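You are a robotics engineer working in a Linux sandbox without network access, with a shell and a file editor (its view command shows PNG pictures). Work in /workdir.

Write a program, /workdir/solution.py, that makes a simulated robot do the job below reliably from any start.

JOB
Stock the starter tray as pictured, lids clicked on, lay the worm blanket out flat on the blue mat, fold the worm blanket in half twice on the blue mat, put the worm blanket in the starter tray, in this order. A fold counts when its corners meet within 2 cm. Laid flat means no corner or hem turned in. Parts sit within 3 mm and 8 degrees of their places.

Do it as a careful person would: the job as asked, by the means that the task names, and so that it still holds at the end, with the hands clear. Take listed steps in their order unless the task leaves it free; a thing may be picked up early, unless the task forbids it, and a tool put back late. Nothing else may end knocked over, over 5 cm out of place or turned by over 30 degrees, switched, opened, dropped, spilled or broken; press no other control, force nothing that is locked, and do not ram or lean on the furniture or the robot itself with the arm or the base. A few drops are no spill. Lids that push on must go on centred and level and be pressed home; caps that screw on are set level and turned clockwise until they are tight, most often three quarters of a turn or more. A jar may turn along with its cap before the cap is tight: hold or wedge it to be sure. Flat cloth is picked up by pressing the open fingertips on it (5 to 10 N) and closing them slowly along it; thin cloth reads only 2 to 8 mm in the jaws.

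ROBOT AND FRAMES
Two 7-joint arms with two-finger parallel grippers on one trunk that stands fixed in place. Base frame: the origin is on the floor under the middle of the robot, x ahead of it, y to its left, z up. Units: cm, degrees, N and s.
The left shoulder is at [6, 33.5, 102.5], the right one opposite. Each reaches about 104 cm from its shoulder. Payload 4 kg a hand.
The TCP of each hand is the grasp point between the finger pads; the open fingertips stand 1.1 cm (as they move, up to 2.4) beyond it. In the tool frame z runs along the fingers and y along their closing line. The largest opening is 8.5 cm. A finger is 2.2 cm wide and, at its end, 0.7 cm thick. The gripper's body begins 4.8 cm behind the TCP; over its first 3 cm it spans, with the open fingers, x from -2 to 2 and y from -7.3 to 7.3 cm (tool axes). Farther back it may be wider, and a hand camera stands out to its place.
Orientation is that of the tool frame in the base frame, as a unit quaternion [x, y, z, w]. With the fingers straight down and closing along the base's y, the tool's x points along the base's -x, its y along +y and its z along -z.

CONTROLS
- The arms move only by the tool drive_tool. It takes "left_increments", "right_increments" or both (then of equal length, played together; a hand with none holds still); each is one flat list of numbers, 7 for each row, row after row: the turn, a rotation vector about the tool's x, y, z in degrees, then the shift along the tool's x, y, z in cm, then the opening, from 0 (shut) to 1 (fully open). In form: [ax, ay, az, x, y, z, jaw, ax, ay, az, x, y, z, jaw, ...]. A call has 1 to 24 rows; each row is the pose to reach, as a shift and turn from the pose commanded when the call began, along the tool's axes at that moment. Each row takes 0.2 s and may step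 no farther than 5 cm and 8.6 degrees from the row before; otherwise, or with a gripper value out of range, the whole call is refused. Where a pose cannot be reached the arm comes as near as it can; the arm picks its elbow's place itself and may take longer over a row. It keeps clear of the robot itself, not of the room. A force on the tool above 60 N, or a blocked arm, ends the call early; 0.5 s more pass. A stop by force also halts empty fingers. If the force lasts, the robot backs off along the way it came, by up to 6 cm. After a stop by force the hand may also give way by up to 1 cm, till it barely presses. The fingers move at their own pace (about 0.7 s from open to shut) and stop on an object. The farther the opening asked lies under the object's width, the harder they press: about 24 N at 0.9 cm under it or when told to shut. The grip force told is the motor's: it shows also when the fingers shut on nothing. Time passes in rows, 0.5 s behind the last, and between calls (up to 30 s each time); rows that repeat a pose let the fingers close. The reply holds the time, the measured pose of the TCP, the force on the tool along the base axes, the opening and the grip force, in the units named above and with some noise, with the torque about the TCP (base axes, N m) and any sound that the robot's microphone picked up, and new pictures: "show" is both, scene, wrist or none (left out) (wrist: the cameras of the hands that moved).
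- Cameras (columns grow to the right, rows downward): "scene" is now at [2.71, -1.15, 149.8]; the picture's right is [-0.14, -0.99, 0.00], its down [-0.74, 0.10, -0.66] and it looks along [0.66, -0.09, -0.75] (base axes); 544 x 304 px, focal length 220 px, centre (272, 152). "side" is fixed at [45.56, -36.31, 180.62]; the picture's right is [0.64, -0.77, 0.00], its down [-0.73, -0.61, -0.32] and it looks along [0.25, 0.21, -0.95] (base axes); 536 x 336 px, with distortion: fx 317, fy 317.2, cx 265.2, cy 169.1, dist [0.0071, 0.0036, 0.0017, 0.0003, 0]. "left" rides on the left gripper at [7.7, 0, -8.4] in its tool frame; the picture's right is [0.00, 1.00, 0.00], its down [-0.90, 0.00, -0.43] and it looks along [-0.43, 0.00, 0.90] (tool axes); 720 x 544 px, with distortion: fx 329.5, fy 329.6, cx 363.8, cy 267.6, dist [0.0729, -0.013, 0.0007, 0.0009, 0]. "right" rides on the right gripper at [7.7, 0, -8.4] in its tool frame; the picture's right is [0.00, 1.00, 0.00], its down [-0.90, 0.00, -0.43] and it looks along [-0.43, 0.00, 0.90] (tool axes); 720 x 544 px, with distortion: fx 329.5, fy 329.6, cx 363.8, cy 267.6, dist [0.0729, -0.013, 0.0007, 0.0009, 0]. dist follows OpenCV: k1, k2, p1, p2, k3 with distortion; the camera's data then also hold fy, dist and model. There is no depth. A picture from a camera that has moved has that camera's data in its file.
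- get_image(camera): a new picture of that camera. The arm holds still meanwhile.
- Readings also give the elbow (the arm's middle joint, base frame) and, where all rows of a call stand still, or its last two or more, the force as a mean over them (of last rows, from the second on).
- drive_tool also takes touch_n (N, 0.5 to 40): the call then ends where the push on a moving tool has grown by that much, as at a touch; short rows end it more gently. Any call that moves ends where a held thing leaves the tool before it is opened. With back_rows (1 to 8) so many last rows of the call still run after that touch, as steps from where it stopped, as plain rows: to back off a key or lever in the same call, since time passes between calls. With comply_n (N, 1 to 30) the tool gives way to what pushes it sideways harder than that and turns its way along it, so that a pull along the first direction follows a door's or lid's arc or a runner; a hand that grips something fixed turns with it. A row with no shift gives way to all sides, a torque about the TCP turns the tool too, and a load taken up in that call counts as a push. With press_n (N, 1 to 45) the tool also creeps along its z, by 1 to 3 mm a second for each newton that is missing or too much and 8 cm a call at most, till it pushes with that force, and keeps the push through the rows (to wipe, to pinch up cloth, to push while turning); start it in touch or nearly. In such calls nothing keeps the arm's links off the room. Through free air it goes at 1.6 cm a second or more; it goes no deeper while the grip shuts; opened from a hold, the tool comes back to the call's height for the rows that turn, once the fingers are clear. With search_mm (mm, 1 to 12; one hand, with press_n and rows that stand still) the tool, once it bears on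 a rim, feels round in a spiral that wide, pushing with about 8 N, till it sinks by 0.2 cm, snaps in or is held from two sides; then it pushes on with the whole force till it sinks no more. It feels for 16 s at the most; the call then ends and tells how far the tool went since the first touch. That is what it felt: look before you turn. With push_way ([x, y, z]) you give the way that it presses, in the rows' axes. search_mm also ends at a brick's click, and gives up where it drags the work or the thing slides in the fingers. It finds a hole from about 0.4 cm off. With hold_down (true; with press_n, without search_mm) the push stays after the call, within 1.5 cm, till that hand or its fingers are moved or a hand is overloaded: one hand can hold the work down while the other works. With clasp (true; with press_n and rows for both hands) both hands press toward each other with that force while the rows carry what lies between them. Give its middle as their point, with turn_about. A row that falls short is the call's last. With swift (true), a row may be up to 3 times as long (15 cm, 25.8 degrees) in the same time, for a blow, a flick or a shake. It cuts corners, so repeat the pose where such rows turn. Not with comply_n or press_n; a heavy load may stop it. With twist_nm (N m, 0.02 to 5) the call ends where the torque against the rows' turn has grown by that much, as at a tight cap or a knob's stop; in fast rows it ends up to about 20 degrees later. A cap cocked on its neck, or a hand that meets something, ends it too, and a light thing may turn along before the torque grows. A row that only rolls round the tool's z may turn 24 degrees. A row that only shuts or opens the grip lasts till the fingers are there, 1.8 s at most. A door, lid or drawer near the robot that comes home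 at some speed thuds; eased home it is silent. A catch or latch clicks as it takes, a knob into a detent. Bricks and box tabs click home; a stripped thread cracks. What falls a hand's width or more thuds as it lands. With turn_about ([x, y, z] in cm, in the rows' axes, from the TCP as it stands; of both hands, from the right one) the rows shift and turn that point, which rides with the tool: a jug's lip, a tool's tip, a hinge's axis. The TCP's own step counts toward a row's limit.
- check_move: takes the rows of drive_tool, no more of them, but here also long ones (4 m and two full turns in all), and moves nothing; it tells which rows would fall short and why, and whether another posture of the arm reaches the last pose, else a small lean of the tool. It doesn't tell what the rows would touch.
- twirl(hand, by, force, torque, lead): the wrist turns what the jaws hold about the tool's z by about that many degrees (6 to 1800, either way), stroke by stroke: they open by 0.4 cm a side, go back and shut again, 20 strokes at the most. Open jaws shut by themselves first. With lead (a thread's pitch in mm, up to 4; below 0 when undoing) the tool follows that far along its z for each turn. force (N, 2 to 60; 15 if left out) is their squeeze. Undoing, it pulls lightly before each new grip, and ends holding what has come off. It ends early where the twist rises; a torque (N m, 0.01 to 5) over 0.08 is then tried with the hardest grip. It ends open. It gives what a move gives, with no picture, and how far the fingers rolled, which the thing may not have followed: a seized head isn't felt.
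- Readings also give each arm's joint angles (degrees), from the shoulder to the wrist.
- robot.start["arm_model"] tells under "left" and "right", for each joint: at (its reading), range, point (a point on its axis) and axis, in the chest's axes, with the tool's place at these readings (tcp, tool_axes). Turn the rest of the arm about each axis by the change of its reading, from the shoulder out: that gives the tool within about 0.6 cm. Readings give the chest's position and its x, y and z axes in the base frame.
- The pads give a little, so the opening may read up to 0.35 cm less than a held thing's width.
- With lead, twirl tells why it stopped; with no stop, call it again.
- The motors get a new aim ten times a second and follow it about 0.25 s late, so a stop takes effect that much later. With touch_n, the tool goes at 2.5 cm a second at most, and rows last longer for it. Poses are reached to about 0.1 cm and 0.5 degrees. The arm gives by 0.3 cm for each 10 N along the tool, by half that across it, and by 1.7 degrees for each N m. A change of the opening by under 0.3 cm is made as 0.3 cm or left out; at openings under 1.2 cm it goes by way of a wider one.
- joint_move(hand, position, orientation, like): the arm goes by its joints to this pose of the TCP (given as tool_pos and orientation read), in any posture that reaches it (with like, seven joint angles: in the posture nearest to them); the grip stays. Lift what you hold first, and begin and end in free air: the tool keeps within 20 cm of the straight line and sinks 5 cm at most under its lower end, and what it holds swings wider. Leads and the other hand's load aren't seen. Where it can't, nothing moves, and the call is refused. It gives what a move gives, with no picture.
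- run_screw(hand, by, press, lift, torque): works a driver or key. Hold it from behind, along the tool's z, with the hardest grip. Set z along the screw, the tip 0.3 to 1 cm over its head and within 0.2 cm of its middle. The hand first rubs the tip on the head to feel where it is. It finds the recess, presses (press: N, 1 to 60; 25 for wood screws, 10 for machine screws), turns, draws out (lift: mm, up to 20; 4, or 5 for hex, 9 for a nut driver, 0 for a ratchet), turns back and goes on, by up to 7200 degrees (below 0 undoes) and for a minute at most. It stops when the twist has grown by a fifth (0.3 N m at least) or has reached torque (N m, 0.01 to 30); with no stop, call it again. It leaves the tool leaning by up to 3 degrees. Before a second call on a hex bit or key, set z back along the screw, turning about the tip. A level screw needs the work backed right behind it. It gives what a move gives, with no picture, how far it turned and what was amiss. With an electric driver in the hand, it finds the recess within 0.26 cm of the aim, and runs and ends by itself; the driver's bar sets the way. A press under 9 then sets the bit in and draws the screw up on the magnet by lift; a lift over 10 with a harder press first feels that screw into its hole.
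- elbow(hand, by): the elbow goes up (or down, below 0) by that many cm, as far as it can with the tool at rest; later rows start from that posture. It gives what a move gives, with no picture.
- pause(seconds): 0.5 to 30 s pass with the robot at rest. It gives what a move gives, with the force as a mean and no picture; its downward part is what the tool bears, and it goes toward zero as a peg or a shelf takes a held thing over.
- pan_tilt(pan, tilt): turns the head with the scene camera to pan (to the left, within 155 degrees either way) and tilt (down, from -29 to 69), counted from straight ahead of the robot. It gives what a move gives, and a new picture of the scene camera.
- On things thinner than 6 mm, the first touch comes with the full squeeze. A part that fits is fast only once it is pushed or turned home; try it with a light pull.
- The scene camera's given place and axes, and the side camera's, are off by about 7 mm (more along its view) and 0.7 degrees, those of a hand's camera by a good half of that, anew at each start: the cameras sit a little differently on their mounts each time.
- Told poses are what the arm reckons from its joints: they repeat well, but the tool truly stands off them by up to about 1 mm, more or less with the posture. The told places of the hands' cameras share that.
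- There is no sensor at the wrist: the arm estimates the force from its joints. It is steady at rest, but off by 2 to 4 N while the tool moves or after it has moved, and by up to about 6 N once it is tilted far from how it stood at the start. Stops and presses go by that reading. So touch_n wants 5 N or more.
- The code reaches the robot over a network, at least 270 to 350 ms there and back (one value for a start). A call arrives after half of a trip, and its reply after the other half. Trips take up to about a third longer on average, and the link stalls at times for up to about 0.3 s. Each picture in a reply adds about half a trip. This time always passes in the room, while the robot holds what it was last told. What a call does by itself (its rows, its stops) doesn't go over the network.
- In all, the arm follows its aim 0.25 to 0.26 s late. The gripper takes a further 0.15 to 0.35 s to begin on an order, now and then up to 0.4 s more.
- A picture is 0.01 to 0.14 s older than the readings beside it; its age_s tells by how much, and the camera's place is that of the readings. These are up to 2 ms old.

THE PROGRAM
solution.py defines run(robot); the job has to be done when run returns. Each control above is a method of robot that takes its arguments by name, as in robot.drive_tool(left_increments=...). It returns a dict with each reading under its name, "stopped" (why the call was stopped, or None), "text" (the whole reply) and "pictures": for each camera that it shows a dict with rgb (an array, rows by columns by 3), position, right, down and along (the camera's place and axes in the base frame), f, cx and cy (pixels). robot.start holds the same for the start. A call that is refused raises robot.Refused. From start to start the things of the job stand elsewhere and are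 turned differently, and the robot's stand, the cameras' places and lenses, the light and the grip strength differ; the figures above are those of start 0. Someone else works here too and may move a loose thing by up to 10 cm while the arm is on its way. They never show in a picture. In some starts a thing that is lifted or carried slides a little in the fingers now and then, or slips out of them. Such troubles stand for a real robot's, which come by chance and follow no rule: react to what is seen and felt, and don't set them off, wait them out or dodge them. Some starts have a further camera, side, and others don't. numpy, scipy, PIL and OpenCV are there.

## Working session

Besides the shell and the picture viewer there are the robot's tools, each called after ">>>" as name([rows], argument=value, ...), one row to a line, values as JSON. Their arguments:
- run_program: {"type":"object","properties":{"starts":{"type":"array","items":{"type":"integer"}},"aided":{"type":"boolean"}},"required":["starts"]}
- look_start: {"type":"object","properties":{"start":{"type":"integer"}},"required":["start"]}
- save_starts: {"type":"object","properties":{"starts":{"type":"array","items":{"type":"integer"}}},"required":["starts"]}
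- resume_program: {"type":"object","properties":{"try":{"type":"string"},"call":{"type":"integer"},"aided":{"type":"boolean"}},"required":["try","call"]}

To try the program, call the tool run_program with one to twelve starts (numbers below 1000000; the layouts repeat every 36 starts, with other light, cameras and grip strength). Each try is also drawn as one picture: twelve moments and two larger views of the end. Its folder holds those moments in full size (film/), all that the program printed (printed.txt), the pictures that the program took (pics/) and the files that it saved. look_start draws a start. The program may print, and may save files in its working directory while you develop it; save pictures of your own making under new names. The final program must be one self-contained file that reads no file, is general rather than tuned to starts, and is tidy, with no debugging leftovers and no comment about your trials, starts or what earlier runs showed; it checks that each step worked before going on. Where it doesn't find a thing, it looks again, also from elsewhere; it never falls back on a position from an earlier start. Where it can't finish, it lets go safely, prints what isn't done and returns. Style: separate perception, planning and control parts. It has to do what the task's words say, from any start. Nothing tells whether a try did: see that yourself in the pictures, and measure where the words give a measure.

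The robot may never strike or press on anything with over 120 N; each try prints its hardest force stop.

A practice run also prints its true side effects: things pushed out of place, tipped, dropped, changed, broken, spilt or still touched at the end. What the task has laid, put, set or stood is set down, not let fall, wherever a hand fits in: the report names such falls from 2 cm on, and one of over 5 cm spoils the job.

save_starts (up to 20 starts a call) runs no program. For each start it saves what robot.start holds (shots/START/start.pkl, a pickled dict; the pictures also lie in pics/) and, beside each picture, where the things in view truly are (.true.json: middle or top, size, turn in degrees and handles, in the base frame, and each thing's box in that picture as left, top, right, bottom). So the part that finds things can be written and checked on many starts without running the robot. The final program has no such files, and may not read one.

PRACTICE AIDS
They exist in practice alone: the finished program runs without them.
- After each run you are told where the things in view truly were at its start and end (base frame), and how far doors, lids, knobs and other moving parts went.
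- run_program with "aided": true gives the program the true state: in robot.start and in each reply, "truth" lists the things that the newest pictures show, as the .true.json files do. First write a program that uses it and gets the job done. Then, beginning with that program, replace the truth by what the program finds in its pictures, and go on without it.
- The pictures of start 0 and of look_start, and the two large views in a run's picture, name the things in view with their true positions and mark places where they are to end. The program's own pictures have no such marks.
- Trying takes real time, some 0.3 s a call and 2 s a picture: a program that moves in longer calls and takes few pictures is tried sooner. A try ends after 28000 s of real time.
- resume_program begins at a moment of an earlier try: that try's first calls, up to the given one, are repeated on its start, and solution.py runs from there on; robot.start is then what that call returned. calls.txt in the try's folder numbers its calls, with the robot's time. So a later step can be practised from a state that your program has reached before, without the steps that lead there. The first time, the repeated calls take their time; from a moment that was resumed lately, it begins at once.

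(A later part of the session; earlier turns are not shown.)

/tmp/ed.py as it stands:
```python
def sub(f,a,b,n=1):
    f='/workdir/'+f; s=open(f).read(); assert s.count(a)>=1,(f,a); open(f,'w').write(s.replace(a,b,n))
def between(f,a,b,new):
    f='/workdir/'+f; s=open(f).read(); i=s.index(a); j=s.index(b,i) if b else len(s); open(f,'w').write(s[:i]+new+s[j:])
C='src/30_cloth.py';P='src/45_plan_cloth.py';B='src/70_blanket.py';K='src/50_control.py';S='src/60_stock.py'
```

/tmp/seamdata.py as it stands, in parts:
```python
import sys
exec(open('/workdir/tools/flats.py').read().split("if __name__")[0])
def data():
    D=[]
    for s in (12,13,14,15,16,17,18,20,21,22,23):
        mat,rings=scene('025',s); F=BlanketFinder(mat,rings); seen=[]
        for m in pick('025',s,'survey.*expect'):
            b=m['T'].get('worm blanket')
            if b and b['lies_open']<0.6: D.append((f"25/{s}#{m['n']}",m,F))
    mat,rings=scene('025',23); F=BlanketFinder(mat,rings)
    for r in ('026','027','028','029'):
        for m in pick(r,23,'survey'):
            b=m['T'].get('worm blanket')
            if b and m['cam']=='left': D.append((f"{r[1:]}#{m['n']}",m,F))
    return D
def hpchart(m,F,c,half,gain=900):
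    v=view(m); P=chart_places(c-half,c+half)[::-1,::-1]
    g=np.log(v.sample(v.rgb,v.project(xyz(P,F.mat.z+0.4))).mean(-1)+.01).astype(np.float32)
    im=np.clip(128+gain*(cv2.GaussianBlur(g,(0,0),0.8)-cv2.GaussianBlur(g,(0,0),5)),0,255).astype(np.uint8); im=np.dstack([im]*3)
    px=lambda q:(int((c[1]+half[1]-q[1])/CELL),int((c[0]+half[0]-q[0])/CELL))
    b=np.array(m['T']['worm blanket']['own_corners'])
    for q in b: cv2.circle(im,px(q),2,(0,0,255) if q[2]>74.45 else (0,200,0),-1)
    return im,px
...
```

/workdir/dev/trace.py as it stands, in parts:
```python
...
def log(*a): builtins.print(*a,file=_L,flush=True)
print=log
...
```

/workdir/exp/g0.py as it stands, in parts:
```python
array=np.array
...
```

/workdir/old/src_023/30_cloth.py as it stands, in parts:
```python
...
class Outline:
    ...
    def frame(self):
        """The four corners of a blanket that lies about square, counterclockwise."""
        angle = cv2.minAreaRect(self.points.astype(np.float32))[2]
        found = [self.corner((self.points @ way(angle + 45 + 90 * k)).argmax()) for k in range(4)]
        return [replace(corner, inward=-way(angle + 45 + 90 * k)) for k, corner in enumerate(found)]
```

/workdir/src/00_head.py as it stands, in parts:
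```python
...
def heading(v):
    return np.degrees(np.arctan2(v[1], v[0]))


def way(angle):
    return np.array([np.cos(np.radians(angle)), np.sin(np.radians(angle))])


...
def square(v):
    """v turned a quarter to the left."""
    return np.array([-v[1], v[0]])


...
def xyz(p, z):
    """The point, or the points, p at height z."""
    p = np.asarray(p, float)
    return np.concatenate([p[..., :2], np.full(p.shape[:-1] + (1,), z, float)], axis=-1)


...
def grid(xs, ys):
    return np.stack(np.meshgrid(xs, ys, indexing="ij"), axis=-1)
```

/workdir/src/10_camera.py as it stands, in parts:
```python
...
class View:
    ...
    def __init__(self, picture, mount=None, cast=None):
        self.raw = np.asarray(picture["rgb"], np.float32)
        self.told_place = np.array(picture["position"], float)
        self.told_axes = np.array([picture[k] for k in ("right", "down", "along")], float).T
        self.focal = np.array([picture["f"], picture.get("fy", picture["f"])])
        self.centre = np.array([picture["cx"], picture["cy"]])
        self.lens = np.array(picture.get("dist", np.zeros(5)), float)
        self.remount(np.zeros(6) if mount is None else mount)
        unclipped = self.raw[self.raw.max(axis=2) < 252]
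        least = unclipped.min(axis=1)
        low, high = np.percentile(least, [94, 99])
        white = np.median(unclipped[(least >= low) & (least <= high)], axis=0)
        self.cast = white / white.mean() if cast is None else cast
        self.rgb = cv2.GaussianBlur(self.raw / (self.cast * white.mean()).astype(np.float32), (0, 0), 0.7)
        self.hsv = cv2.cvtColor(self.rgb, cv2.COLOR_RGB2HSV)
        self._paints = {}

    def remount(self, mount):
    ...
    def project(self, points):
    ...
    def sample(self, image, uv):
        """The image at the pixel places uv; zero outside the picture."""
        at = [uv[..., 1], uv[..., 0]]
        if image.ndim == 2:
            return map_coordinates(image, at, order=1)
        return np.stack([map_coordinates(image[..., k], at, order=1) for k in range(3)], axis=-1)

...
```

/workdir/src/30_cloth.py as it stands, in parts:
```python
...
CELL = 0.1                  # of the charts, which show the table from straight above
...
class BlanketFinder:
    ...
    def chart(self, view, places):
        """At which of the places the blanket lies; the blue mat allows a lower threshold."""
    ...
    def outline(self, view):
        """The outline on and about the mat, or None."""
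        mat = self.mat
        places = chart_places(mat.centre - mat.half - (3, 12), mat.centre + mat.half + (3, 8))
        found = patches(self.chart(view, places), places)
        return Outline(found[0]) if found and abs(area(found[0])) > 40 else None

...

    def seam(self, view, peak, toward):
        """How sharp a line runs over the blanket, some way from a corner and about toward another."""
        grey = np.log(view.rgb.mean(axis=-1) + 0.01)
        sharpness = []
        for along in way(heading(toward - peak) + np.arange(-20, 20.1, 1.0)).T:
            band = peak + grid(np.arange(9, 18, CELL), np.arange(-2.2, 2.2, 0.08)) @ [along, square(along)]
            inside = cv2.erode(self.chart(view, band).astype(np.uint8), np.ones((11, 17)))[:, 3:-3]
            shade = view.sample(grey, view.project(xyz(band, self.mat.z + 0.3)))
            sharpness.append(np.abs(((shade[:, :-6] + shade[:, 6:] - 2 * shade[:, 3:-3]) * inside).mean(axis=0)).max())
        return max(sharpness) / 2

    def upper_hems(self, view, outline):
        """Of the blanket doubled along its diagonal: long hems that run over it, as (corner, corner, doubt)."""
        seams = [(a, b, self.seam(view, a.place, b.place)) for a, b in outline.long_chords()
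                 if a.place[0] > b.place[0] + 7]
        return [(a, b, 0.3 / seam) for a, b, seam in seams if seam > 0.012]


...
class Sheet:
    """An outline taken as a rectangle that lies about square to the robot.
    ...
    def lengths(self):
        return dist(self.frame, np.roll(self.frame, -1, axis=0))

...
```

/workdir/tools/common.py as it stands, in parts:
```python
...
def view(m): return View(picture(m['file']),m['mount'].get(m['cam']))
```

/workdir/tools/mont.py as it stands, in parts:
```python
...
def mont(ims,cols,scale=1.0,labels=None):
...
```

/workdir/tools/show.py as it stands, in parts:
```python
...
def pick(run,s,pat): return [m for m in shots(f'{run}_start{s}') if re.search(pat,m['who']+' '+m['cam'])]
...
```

View /workdir/v/a.png

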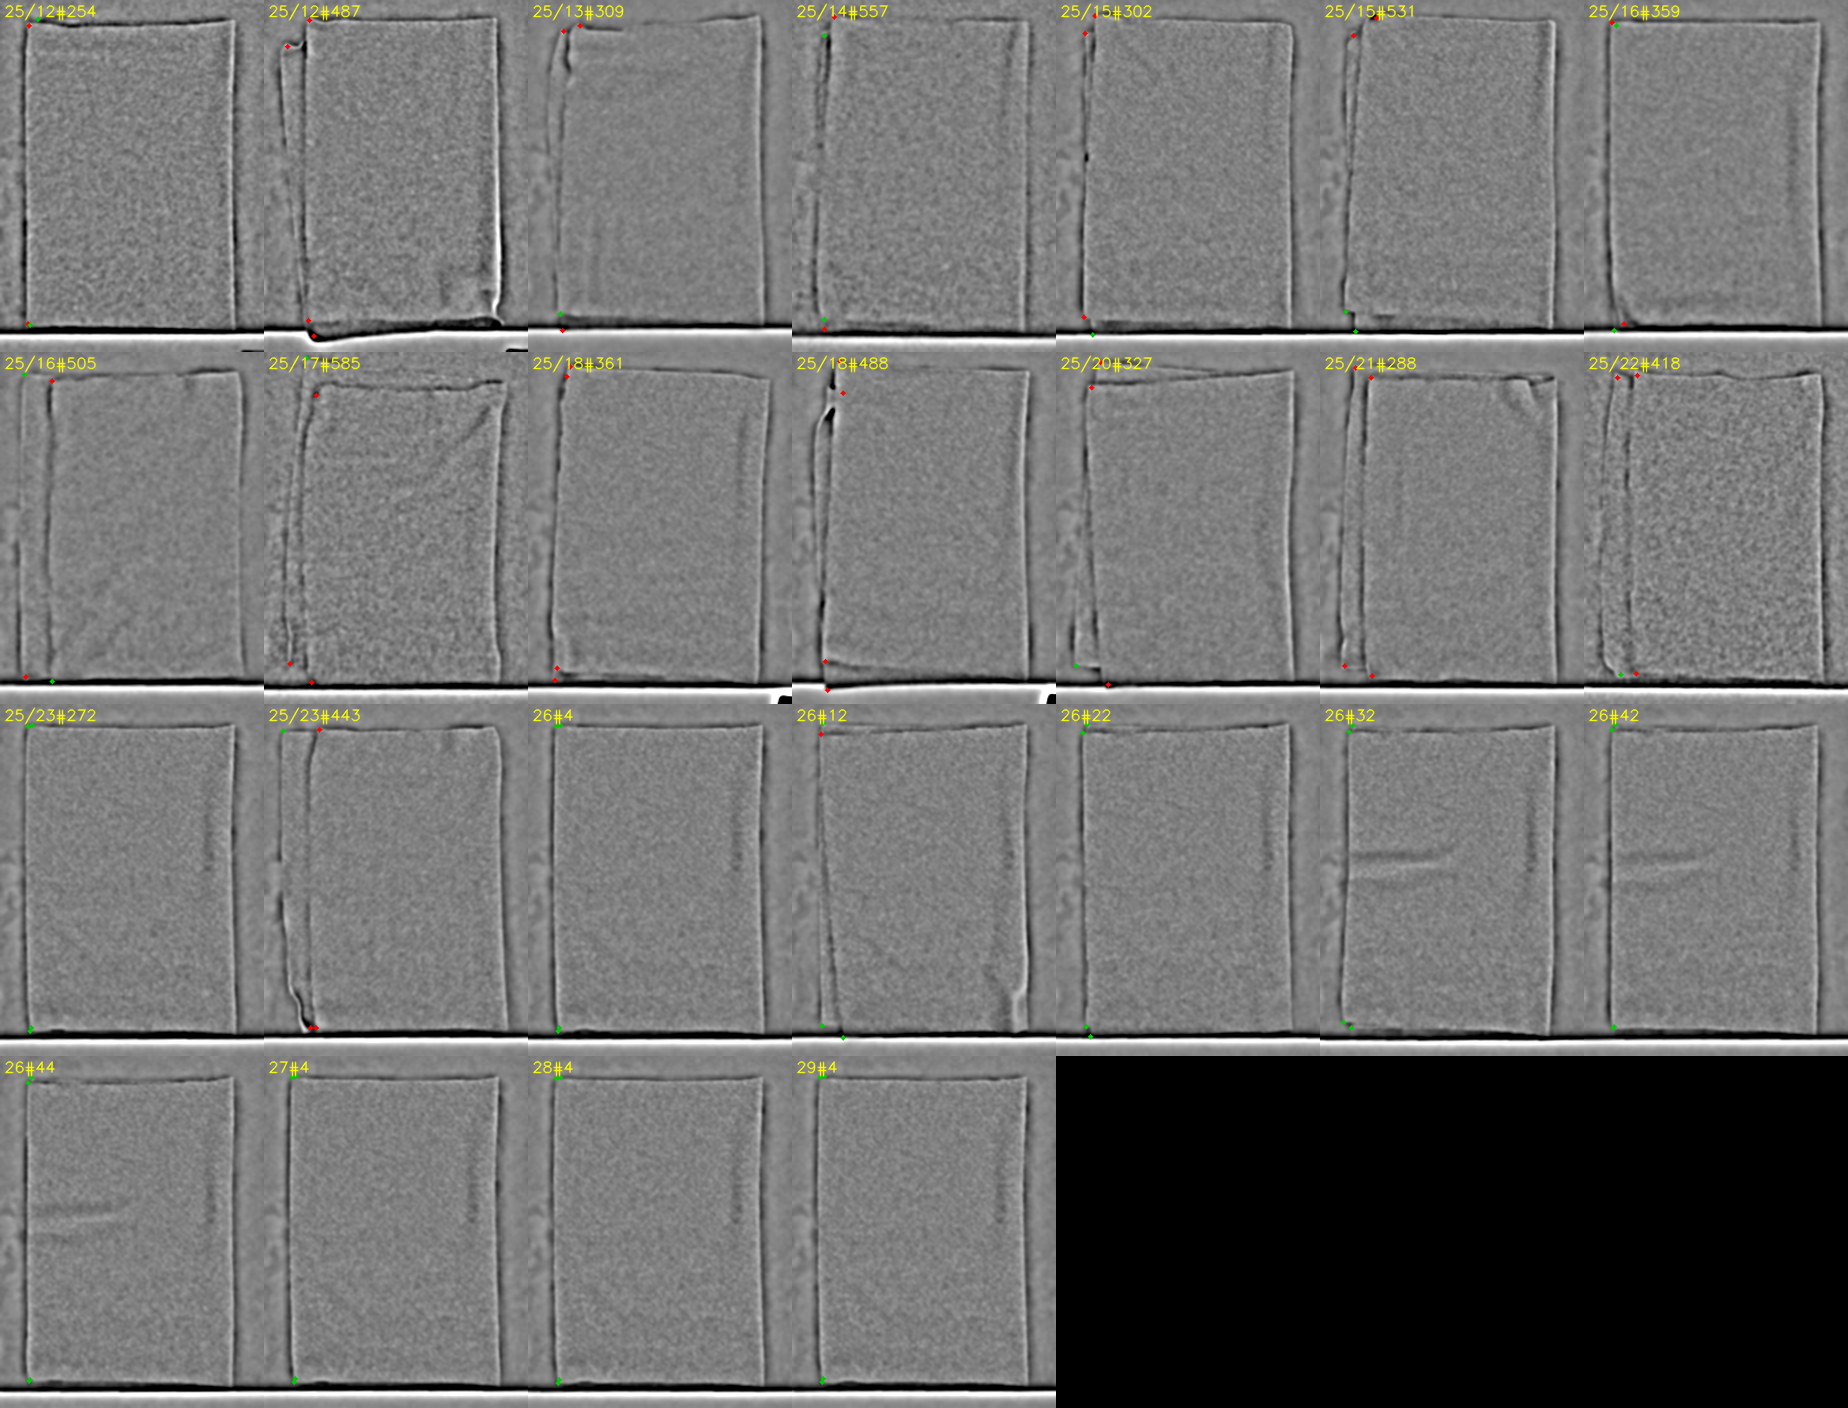

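View /workdir/v/b.png

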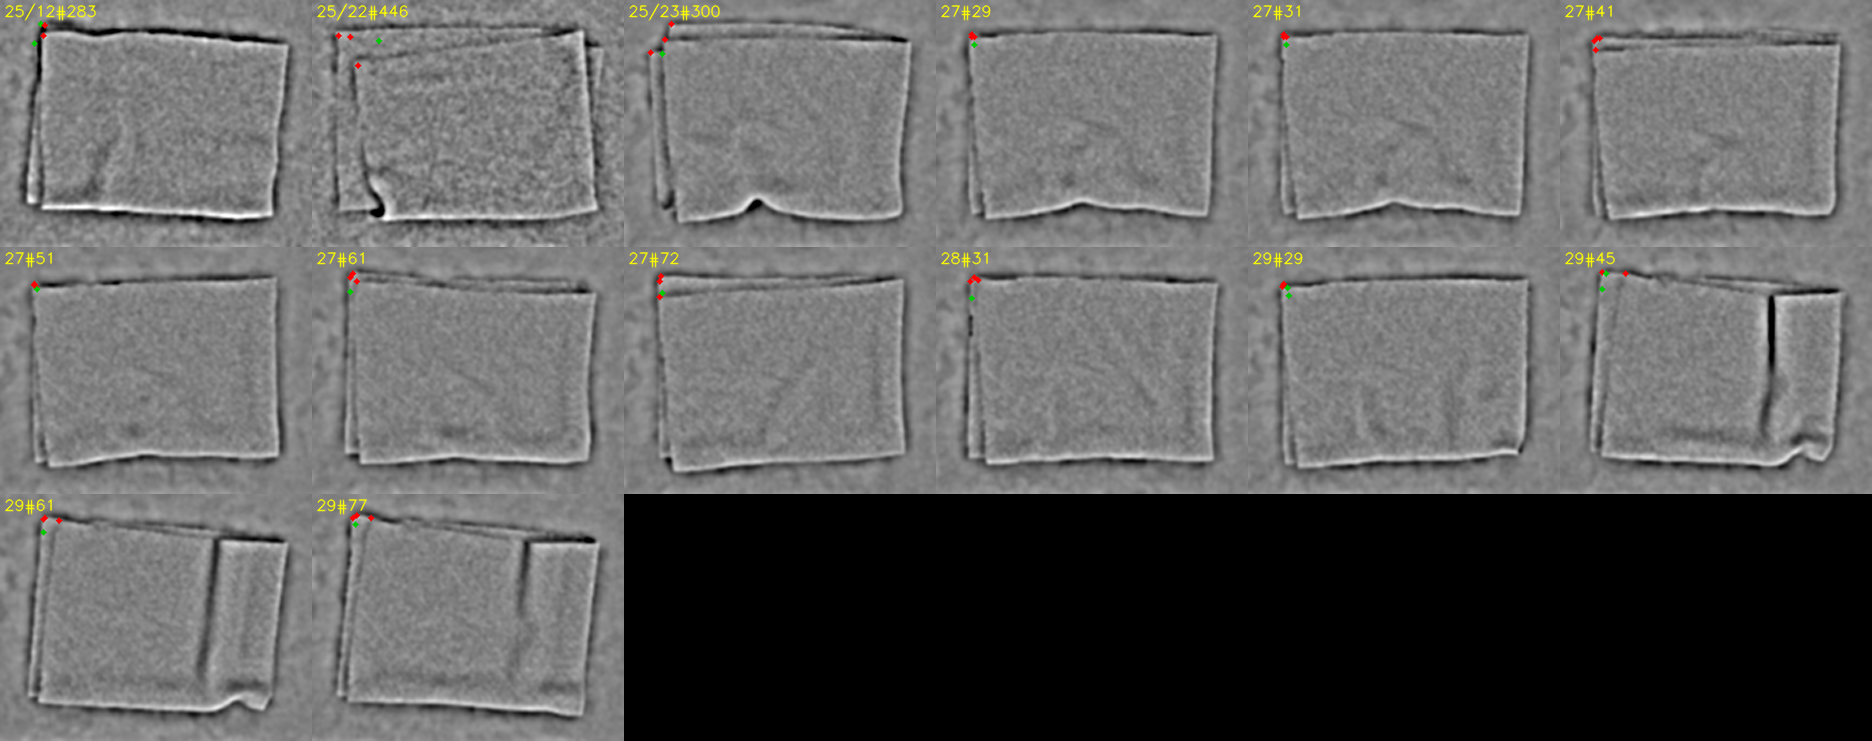

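```bash
cd /workdir; cat > /tmp/e2.py <<'E'
exec(open('/tmp/ed.py').read())
between(C,'    def seam(self, view, peak, toward):','    def upper_hems','''    def shade_lines(self, view, band, z):
        """For each line along a band of places: how much darker than its two sides it is, on the blanket."""
        inside = cv2.erode(self.chart(view, band).astype(np.uint8), np.ones((11, 15)))[:, 3:-3]
        shade = view.sample(view.grey, view.project(xyz(band, self.mat.z + z)))
        return (((shade[:, :-6] + shade[:, 6:]) / 2 - shade[:, 3:-3]) * inside).mean(axis=0)

    def seam(self, view, peak, toward):
        """How sharp a line runs over the blanket, some way from a corner and about toward another."""
        band = grid(np.arange(9, 18, CELL), np.arange(-2.2, 2.2, 0.08))
        return max(np.abs(self.shade_lines(view, peak + band @ [along, square(along)], 0.3)).max()
                   for along in way(heading(toward - peak) + np.arange(-20, 20.1, 1.0)).T)

    def setback(self, view, corner, along, inward):
        """How far inside a corner of the outline the upper layer's hem passes, looking along a side from there."""
        depths = np.arange(-1, 4.5, 0.08)
        band = grid(np.arange(1.5, 9.5, CELL), depths)
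        darkness = np.array([self.shade_lines(view, corner + band @ [along + slope * inward, inward], 0.3)
                             for slope in np.arange(-0.2, 0.21, 0.02)])
        noise = np.median(np.abs(darkness[:, len(depths) // 2:]))
        self.dbg=(darkness.max(),noise)
        return max(depths[3 + darkness.max(axis=0).argmax()], 0) if darkness.max() > 0.008 + 3 * noise else 0.0

''')
sub('src/10_camera.py',"        self._paints = {}\n","        self.grey = np.log(self.rgb.mean(axis=-1) + 0.01)\n        self._paints = {}\n")
E
python /tmp/e2.py; cat > /tmp/seamtest.py <<'E'
src=open('/tmp/seamdata.py').read(); exec(src[:src.rindex('if __name__')])
def flatorder(name,m):
    if name.startswith('25/'): s=int(name[3:5]); n=m['n']
    else: s,n=23,269
    f=[x for x in pick('025',s,'survey.*expect') if x['n']<n and x['T']['worm blanket']['lies_open']>0.9][-1]
    c=np.array(f['T']['worm blanket']['own_corners']); return [np.argmax(c[:,:2]@d) for d in((1,1),(-1,1),(-1,-1),(1,-1))]  # FL NL NR FR
for name,m,F in data():
    b=m['T']['worm blanket']; v=view(m); sh=Sheet(F.outline(v)); c=np.array(b['own_corners'])[flatorder(name,m)][:,:2]; O=sh.outward
    r=lambda x:np.round(x,1)
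    def sb(k,side):
        other=k-1 if side==k else k
        o=F.setback(v,sh.frame[k],-O[other],-O[side]); return f'{o:.1f}({1000*F.dbg[0]:.0f}/{1000*F.dbg[1]:.1f})'
    if b['lies_open']>0.495:
        print(name.ljust(10),'len',r(sh.lengths()),'FAR true',r([(c[3]-c[0])@O[0],(c[3]-c[0])@O[3]]),sb(0,0),sb(0,3),'NEAR true',r([(c[2]-c[1])@O[0],(c[2]-c[1])@O[1]]),sb(1,0),sb(1,1))
    elif b['lies_open']<0.35:
        print(name.ljust(10),'len',r(sh.lengths()),'setback far',r((sh.frame[0]-c[[1,2,3,0]])@O[3]),'left',r((sh.frame[0]-c[[1,2,3,0]])@O[0]),'FL',sb(0,3),sb(0,0),'FR',sb(3,3),sb(3,2))
E
python /tmp/seamtest.py
```

```text
25/12#254  len [27.7 18.7 27.6 18.7] FAR true [-0.8  0.6] 0.0(7/1.6) 0.0(10/2.3) NEAR true [-0.2  0.1] 0.0(8/1.7) 0.0(8/2.3)
25/12#283  len [14.  18.7 13.4 18.9] setback far [1.5 0.  0.1 0.9] left [-0.4 -0.   0.3  0.2] FL 0.0(9/1.8) 0.0(13/1.4) FR 0.0(8/1.8) 0.0(7/1.6)
25/12#487  len [29.1 17.6 27.8 20. ] FAR true [ 2.2 -2.4] 2.6(52/2.7) 0.0(8/2.3) NEAR true [-0.4  1.4] 0.5(22/1.9) 1.6(24/2.2)
25/13#309  len [26.9 18.4 27.5 19.3] FAR true [ 1.5 -0.4] 2.0(29/1.2) 0.0(6/1.4) NEAR true [-0.1  1.5] 0.0(6/1.6) 1.1(18/1.2)
25/14#557  len [28.1 18.7 27.9 18.4] FAR true [ 0.9 -1.7] 0.0(12/1.7) 0.0(7/1.8) NEAR true [-0.   0.9] 0.0(8/1.6) 0.0(10/2.2)
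25/15#302  len [28.7 18.7 27.3 18.3] FAR true [ 0.9 -1.6] 0.7(24/1.6) 0.0(6/1.6) NEAR true [-0.8  1.6] 0.0(7/1.6) 1.1(30/1.7)
25/15#531  len [28.9 18.5 27.7 18.6] FAR true [ 2.1 -1.7] 1.4(36/1.3) 0.0(7/1.5) NEAR true [-0.9  1.8] 0.0(6/1.6) 1.6(20/1.6)
25/16#359  len [27.7 18.8 27.2 18.4] FAR true [-0.4 -0.3] 0.0(4/1.1) 0.0(5/1.1) NEAR true [0.9 0.6] 0.0(5/1.2) 0.0(7/1.5)
25/16#505  len [27.4 19.7 27.4 19.7] FAR true [2.5 0.6] 2.4(28/2.8) 0.0(4/1.2) NEAR true [ 2.4 -0.4] 2.5(21/2.6) 0.0(5/1.4)
25/17#585  len [29.4 19.6 27.1 17.7] FAR true [1.2 3.3] 1.2(33/2.3) 1.7(30/2.8) NEAR true [ 2.1 -1.7] 2.9(21/2.7) 0.0(7/1.7)
25/18#361  len [28.3 18.7 27.7 18.3] FAR true [ 0.3 -0.9] 0.0(5/1.2) 0.0(6/1.5) NEAR true [0.2 1.1] 0.0(6/1.5) 0.0(6/1.3)
25/18#488  len [29.4 18.4 28.  19.2] FAR true [-0.2 -2.9] 2.5(43/1.4) 0.0(7/1.6) NEAR true [-0.1  2.6] 0.0(16/1.1) 2.2(19/1.6)
25/20#327  len [29.3 19.8 27.4 18.2] FAR true [-0.7  2.4] 0.0(4/1.1) 2.0(43/1.5) NEAR true [ 3.  -1.8] 2.3(33/2.1) 0.0(5/1.1)
25/21#288  len [28.4 19.5 27.6 18.6] FAR true [1.4 0.8] 1.4(67/1.4) 0.8(30/1.1) NEAR true [ 2.5 -0.9] 2.3(51/2.3) 0.0(5/1.2)
25/22#418  len [27.4 20.  27.3 19.3] FAR true [ 1.8 -0.2] 2.0(34/2.3) 0.0(9/1.7) NEAR true [1.4 0.1] 2.7(28/3.0) 0.0(8/2.0)
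25/22#446  len [14.3 19.3 14.6 20. ] setback far [0.8 0.5 0.4 2.7] left [ 3.   0.7 -0.2  1.4] FL 2.4(27/3.0) 0.6(30/2.0) FR 0.0(13/2.7) 1.1(39/2.7)
25/23#272  len [27.3 18.7 27.4 18.5] FAR true [-0.4  0.1] 0.0(7/1.5) 0.0(6/1.4) NEAR true [-0.1 -0.3] 0.0(6/1.3) 0.0(8/1.4)
25/23#300  len [14.9 18.1 14.7 20.2] setback far [ 2.1  2.  -0.2  1. ] left [ 0.8 -0.1  1.6  1.1] FL 1.1(40/1.2) 0.8(38/1.6) FR 1.2(37/1.6) 0.0(5/1.1)
25/23#443  len [27.1 20.1 27.2 19.4] FAR true [ 3.3 -0.1] 2.5(31/2.5) 0.0(6/1.3) NEAR true [ 0.5 -0. ] 2.5(31/2.4) 0.0(8/1.4)
26#4       len [27.4 18.8 27.5 18.4] FAR true [-0.4  0.1] 0.0(7/1.6) 0.0(7/1.4) NEAR true [-0.1 -0.3] 0.0(6/1.6) 0.0(6/1.4)
26#12      len [28.2 18.5 27.5 18.5] FAR true [-0.2  1. ] 0.0(6/1.3) 0.8(14/1.3) NEAR true [ 1.9 -1.2] 1.6(32/1.5) 0.0(6/1.3)
26#22      len [28.1 18.5 27.6 18.5] FAR true [-0.4  0.8] 0.0(6/1.4) 0.0(8/1.4) NEAR true [ 0.4 -0.9] 0.0(5/1.3) 0.0(7/1.2)
26#32      len [27.  18.8 27.5 18.3] FAR true [-0.3  0.6] 0.0(6/1.4) 0.0(9/1.5) NEAR true [-0.7  0.5] 0.0(6/1.3) 0.0(6/1.3)
26#42      len [27.1 18.6 27.5 18.5] FAR true [-0.3  0.5] 0.0(6/1.4) 0.0(7/1.2) NEAR true [-0.1 -0.1] 0.0(6/1.3) 0.0(5/1.4)
26#44      len [27.1 18.5 27.6 18.5] FAR true [-0.3  0.5] 0.0(6/1.5) 0.0(6/1.3) NEAR true [-0.1 -0.1] 0.0(5/1.3) 0.0(6/1.2)
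27#4       len [27.4 18.7 27.5 18.5] FAR true [-0.4  0.1] 0.0(7/1.6) 0.0(8/1.3) NEAR true [-0.1 -0.3] 0.0(6/1.5) 0.0(6/1.6)
27#29      len [14.  18.3 13.7 18.8] setback far [0.9 0.3 0.1 0.3] left [ 0.2  0.1 -0.1 -0.1] FL 0.0(6/1.1) 0.0(7/1.3) FR 0.0(6/1.2) 0.0(5/1.3)
27#31      len [14.  18.2 13.7 18.8] setback far [0.9 0.3 0.1 0.3] left [ 0.2  0.2 -0.  -0. ] FL 0.0(5/1.3) 0.0(6/1.4) FR 0.0(5/1.2) 0.0(6/1.2)
27#41      len [14.2 18.3 13.4 18.7] setback far [0.6 0.6 0.8 1.5] left [ 0.2  0.  -0.2 -0. ] FL 1.6(35/1.2) 0.0(6/1.5) FR 0.6(46/1.6) 0.0(8/1.5)
27#51      len [13.5 18.6 13.5 18.5] setback far [ 0.2 -0.1 -0.2  0. ] left [ 0.2 -0.  -0.   0.1] FL 0.0(5/1.3) 0.0(6/1.3) FR 0.0(6/1.5) 0.0(6/1.4)
27#61      len [14.2 18.4 13.4 18.7] setback far [ 1.1  0.  -0.3  0.3] left [-0.1 -0.1  0.1  0.4] FL 0.0(14/1.2) 0.0(8/1.3) FR 0.5(42/1.4) 0.0(6/1.2)
27#72      len [14.7 18.6 13.4 18.4] setback far [ 1.1  0.2 -0.2  1.4] left [ 0.1 -0.1 -0.  -0.1] FL 1.2(32/1.2) 0.0(7/1.1) FR 0.2(13/1.1) 0.0(8/1.4)
28#4       len [27.5 18.7 27.3 18.4] FAR true [-0.4  0.1] 0.0(6/1.6) 0.0(7/1.4) NEAR true [-0.1 -0.3] 0.0(6/1.5) 0.0(6/1.6)
28#31      len [14.1 18.4 13.7 18.6] setback far [ 1.5  0.2 -0.1  0.1] left [-0.  -0.1  0.2  0.5] FL 0.0(7/1.1) 0.4(14/1.3) FR 0.0(5/1.2) 0.0(6/1.4)
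29#4       len [27.4 18.7 27.4 18.4] FAR true [-0.4  0.1] 0.0(6/1.4) 0.0(7/1.4) NEAR true [-0.1 -0.3] 0.0(6/1.4) 0.0(6/1.5)
29#29      len [14.  18.3 13.4 19. ] setback far [ 0.8  0.2 -0.1  0.1] left [ 0.4  0.3 -0.  -0.1] FL 0.0(6/0.9) 0.0(5/1.3) FR 0.0(6/1.2) 0.0(5/1.3)
29#45      len [14.2 18.5 13.4 18.7] setback far [ 1.2 -0.  -0.1 -0.1] left [ 0.1  0.3 -0.   1.8] FL 0.0(10/1.5) 1.5(16/1.6) FR 0.6(31/1.6) 0.0(8/1.9)
29#61      len [14.4 18.5 13.2 18.6] setback far [ 1.1  0.1 -0.   0.1] left [-0.1 -0.2 -0.1  1. ] FL 0.0(8/1.3) 0.8(25/1.4) FR 0.0(7/1.1) 0.0(9/2.5)
29#77      len [14.  18.6 13.4 18.8] setback far [ 0.6  0.1 -0.2 -0. ] left [ 0.1 -0.1  0.1  1.3] FL 0.0(12/1.3) 1.0(21/1.2) FR 0.6(23/1.2) 0.0(6/1.8)
```

```bash
cd /workdir; cat > /tmp/seamprof.py <<'E'
src=open('/tmp/seamtest.py').read(); exec(src[:src.index('for name,m,F in data')])
import matplotlib; matplotlib.use('Agg')
E
python -c "import matplotlib" ; cat > /tmp/seamprof.py <<'E'
src=open('/tmp/seamtest.py').read(); exec(src[:src.index('for name,m,F in data')])
rows=[]
for name,m,F in data():
    b=m['T']['worm blanket']
    if b['lies_open']<=0.495 or name[:2] in('27','28','29'): continue
    v=view(m); sh=Sheet(F.outline(v)); c=np.array(b['own_corners'])[flatorder(name,m)][:,:2]; O=sh.outward
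    for k,side,t in((0,0,(c[3]-c[0])@O[0]),(0,3,(c[3]-c[0])@O[3]),(1,0,(c[2]-c[1])@O[0]),(1,1,(c[2]-c[1])@O[1])):
        other=k-1 if side==k else k; along,inward=-O[other],-O[side]
        band=sh.frame[k]+grid(np.arange(-1,11,0.05),np.arange(-1,3.5,0.05))@[along,inward]
        g=v.sample(v.grey,v.project(xyz(band,F.mat.z+0.3))).astype(np.float32); ins=F.chart(v,band)
        h=cv2.GaussianBlur(g,(0,0),sigmaX=1,sigmaY=10); h=h-np.median(h[ins]); im=np.clip(128+1000*h,0,255).astype(np.uint8); im=np.dstack([im]*3)
        e=ins^(cv2.erode(ins.astype(np.uint8),np.ones((3,3)))>0); im[e&(np.arange(len(im))%4==0)[:,None]]=(0,0,255)
        if -0.3<t<1.3: rows.append((t,im,f'{t:.1f} {"LNRF"[side]}'))
rows.sort(key=lambda r:r[0]); print(len(rows))
cv2.imwrite('v/a.png',mont([r[1] for r in rows],16,1.3,[r[2] for r in rows]))
E
python /tmp/seamprof.py
```

```text
42Traceback (most recent call last):
  File "<string>", line 1, in <module>
    import matplotlib
ModuleNotFoundError: No module named 'matplotlib'
```

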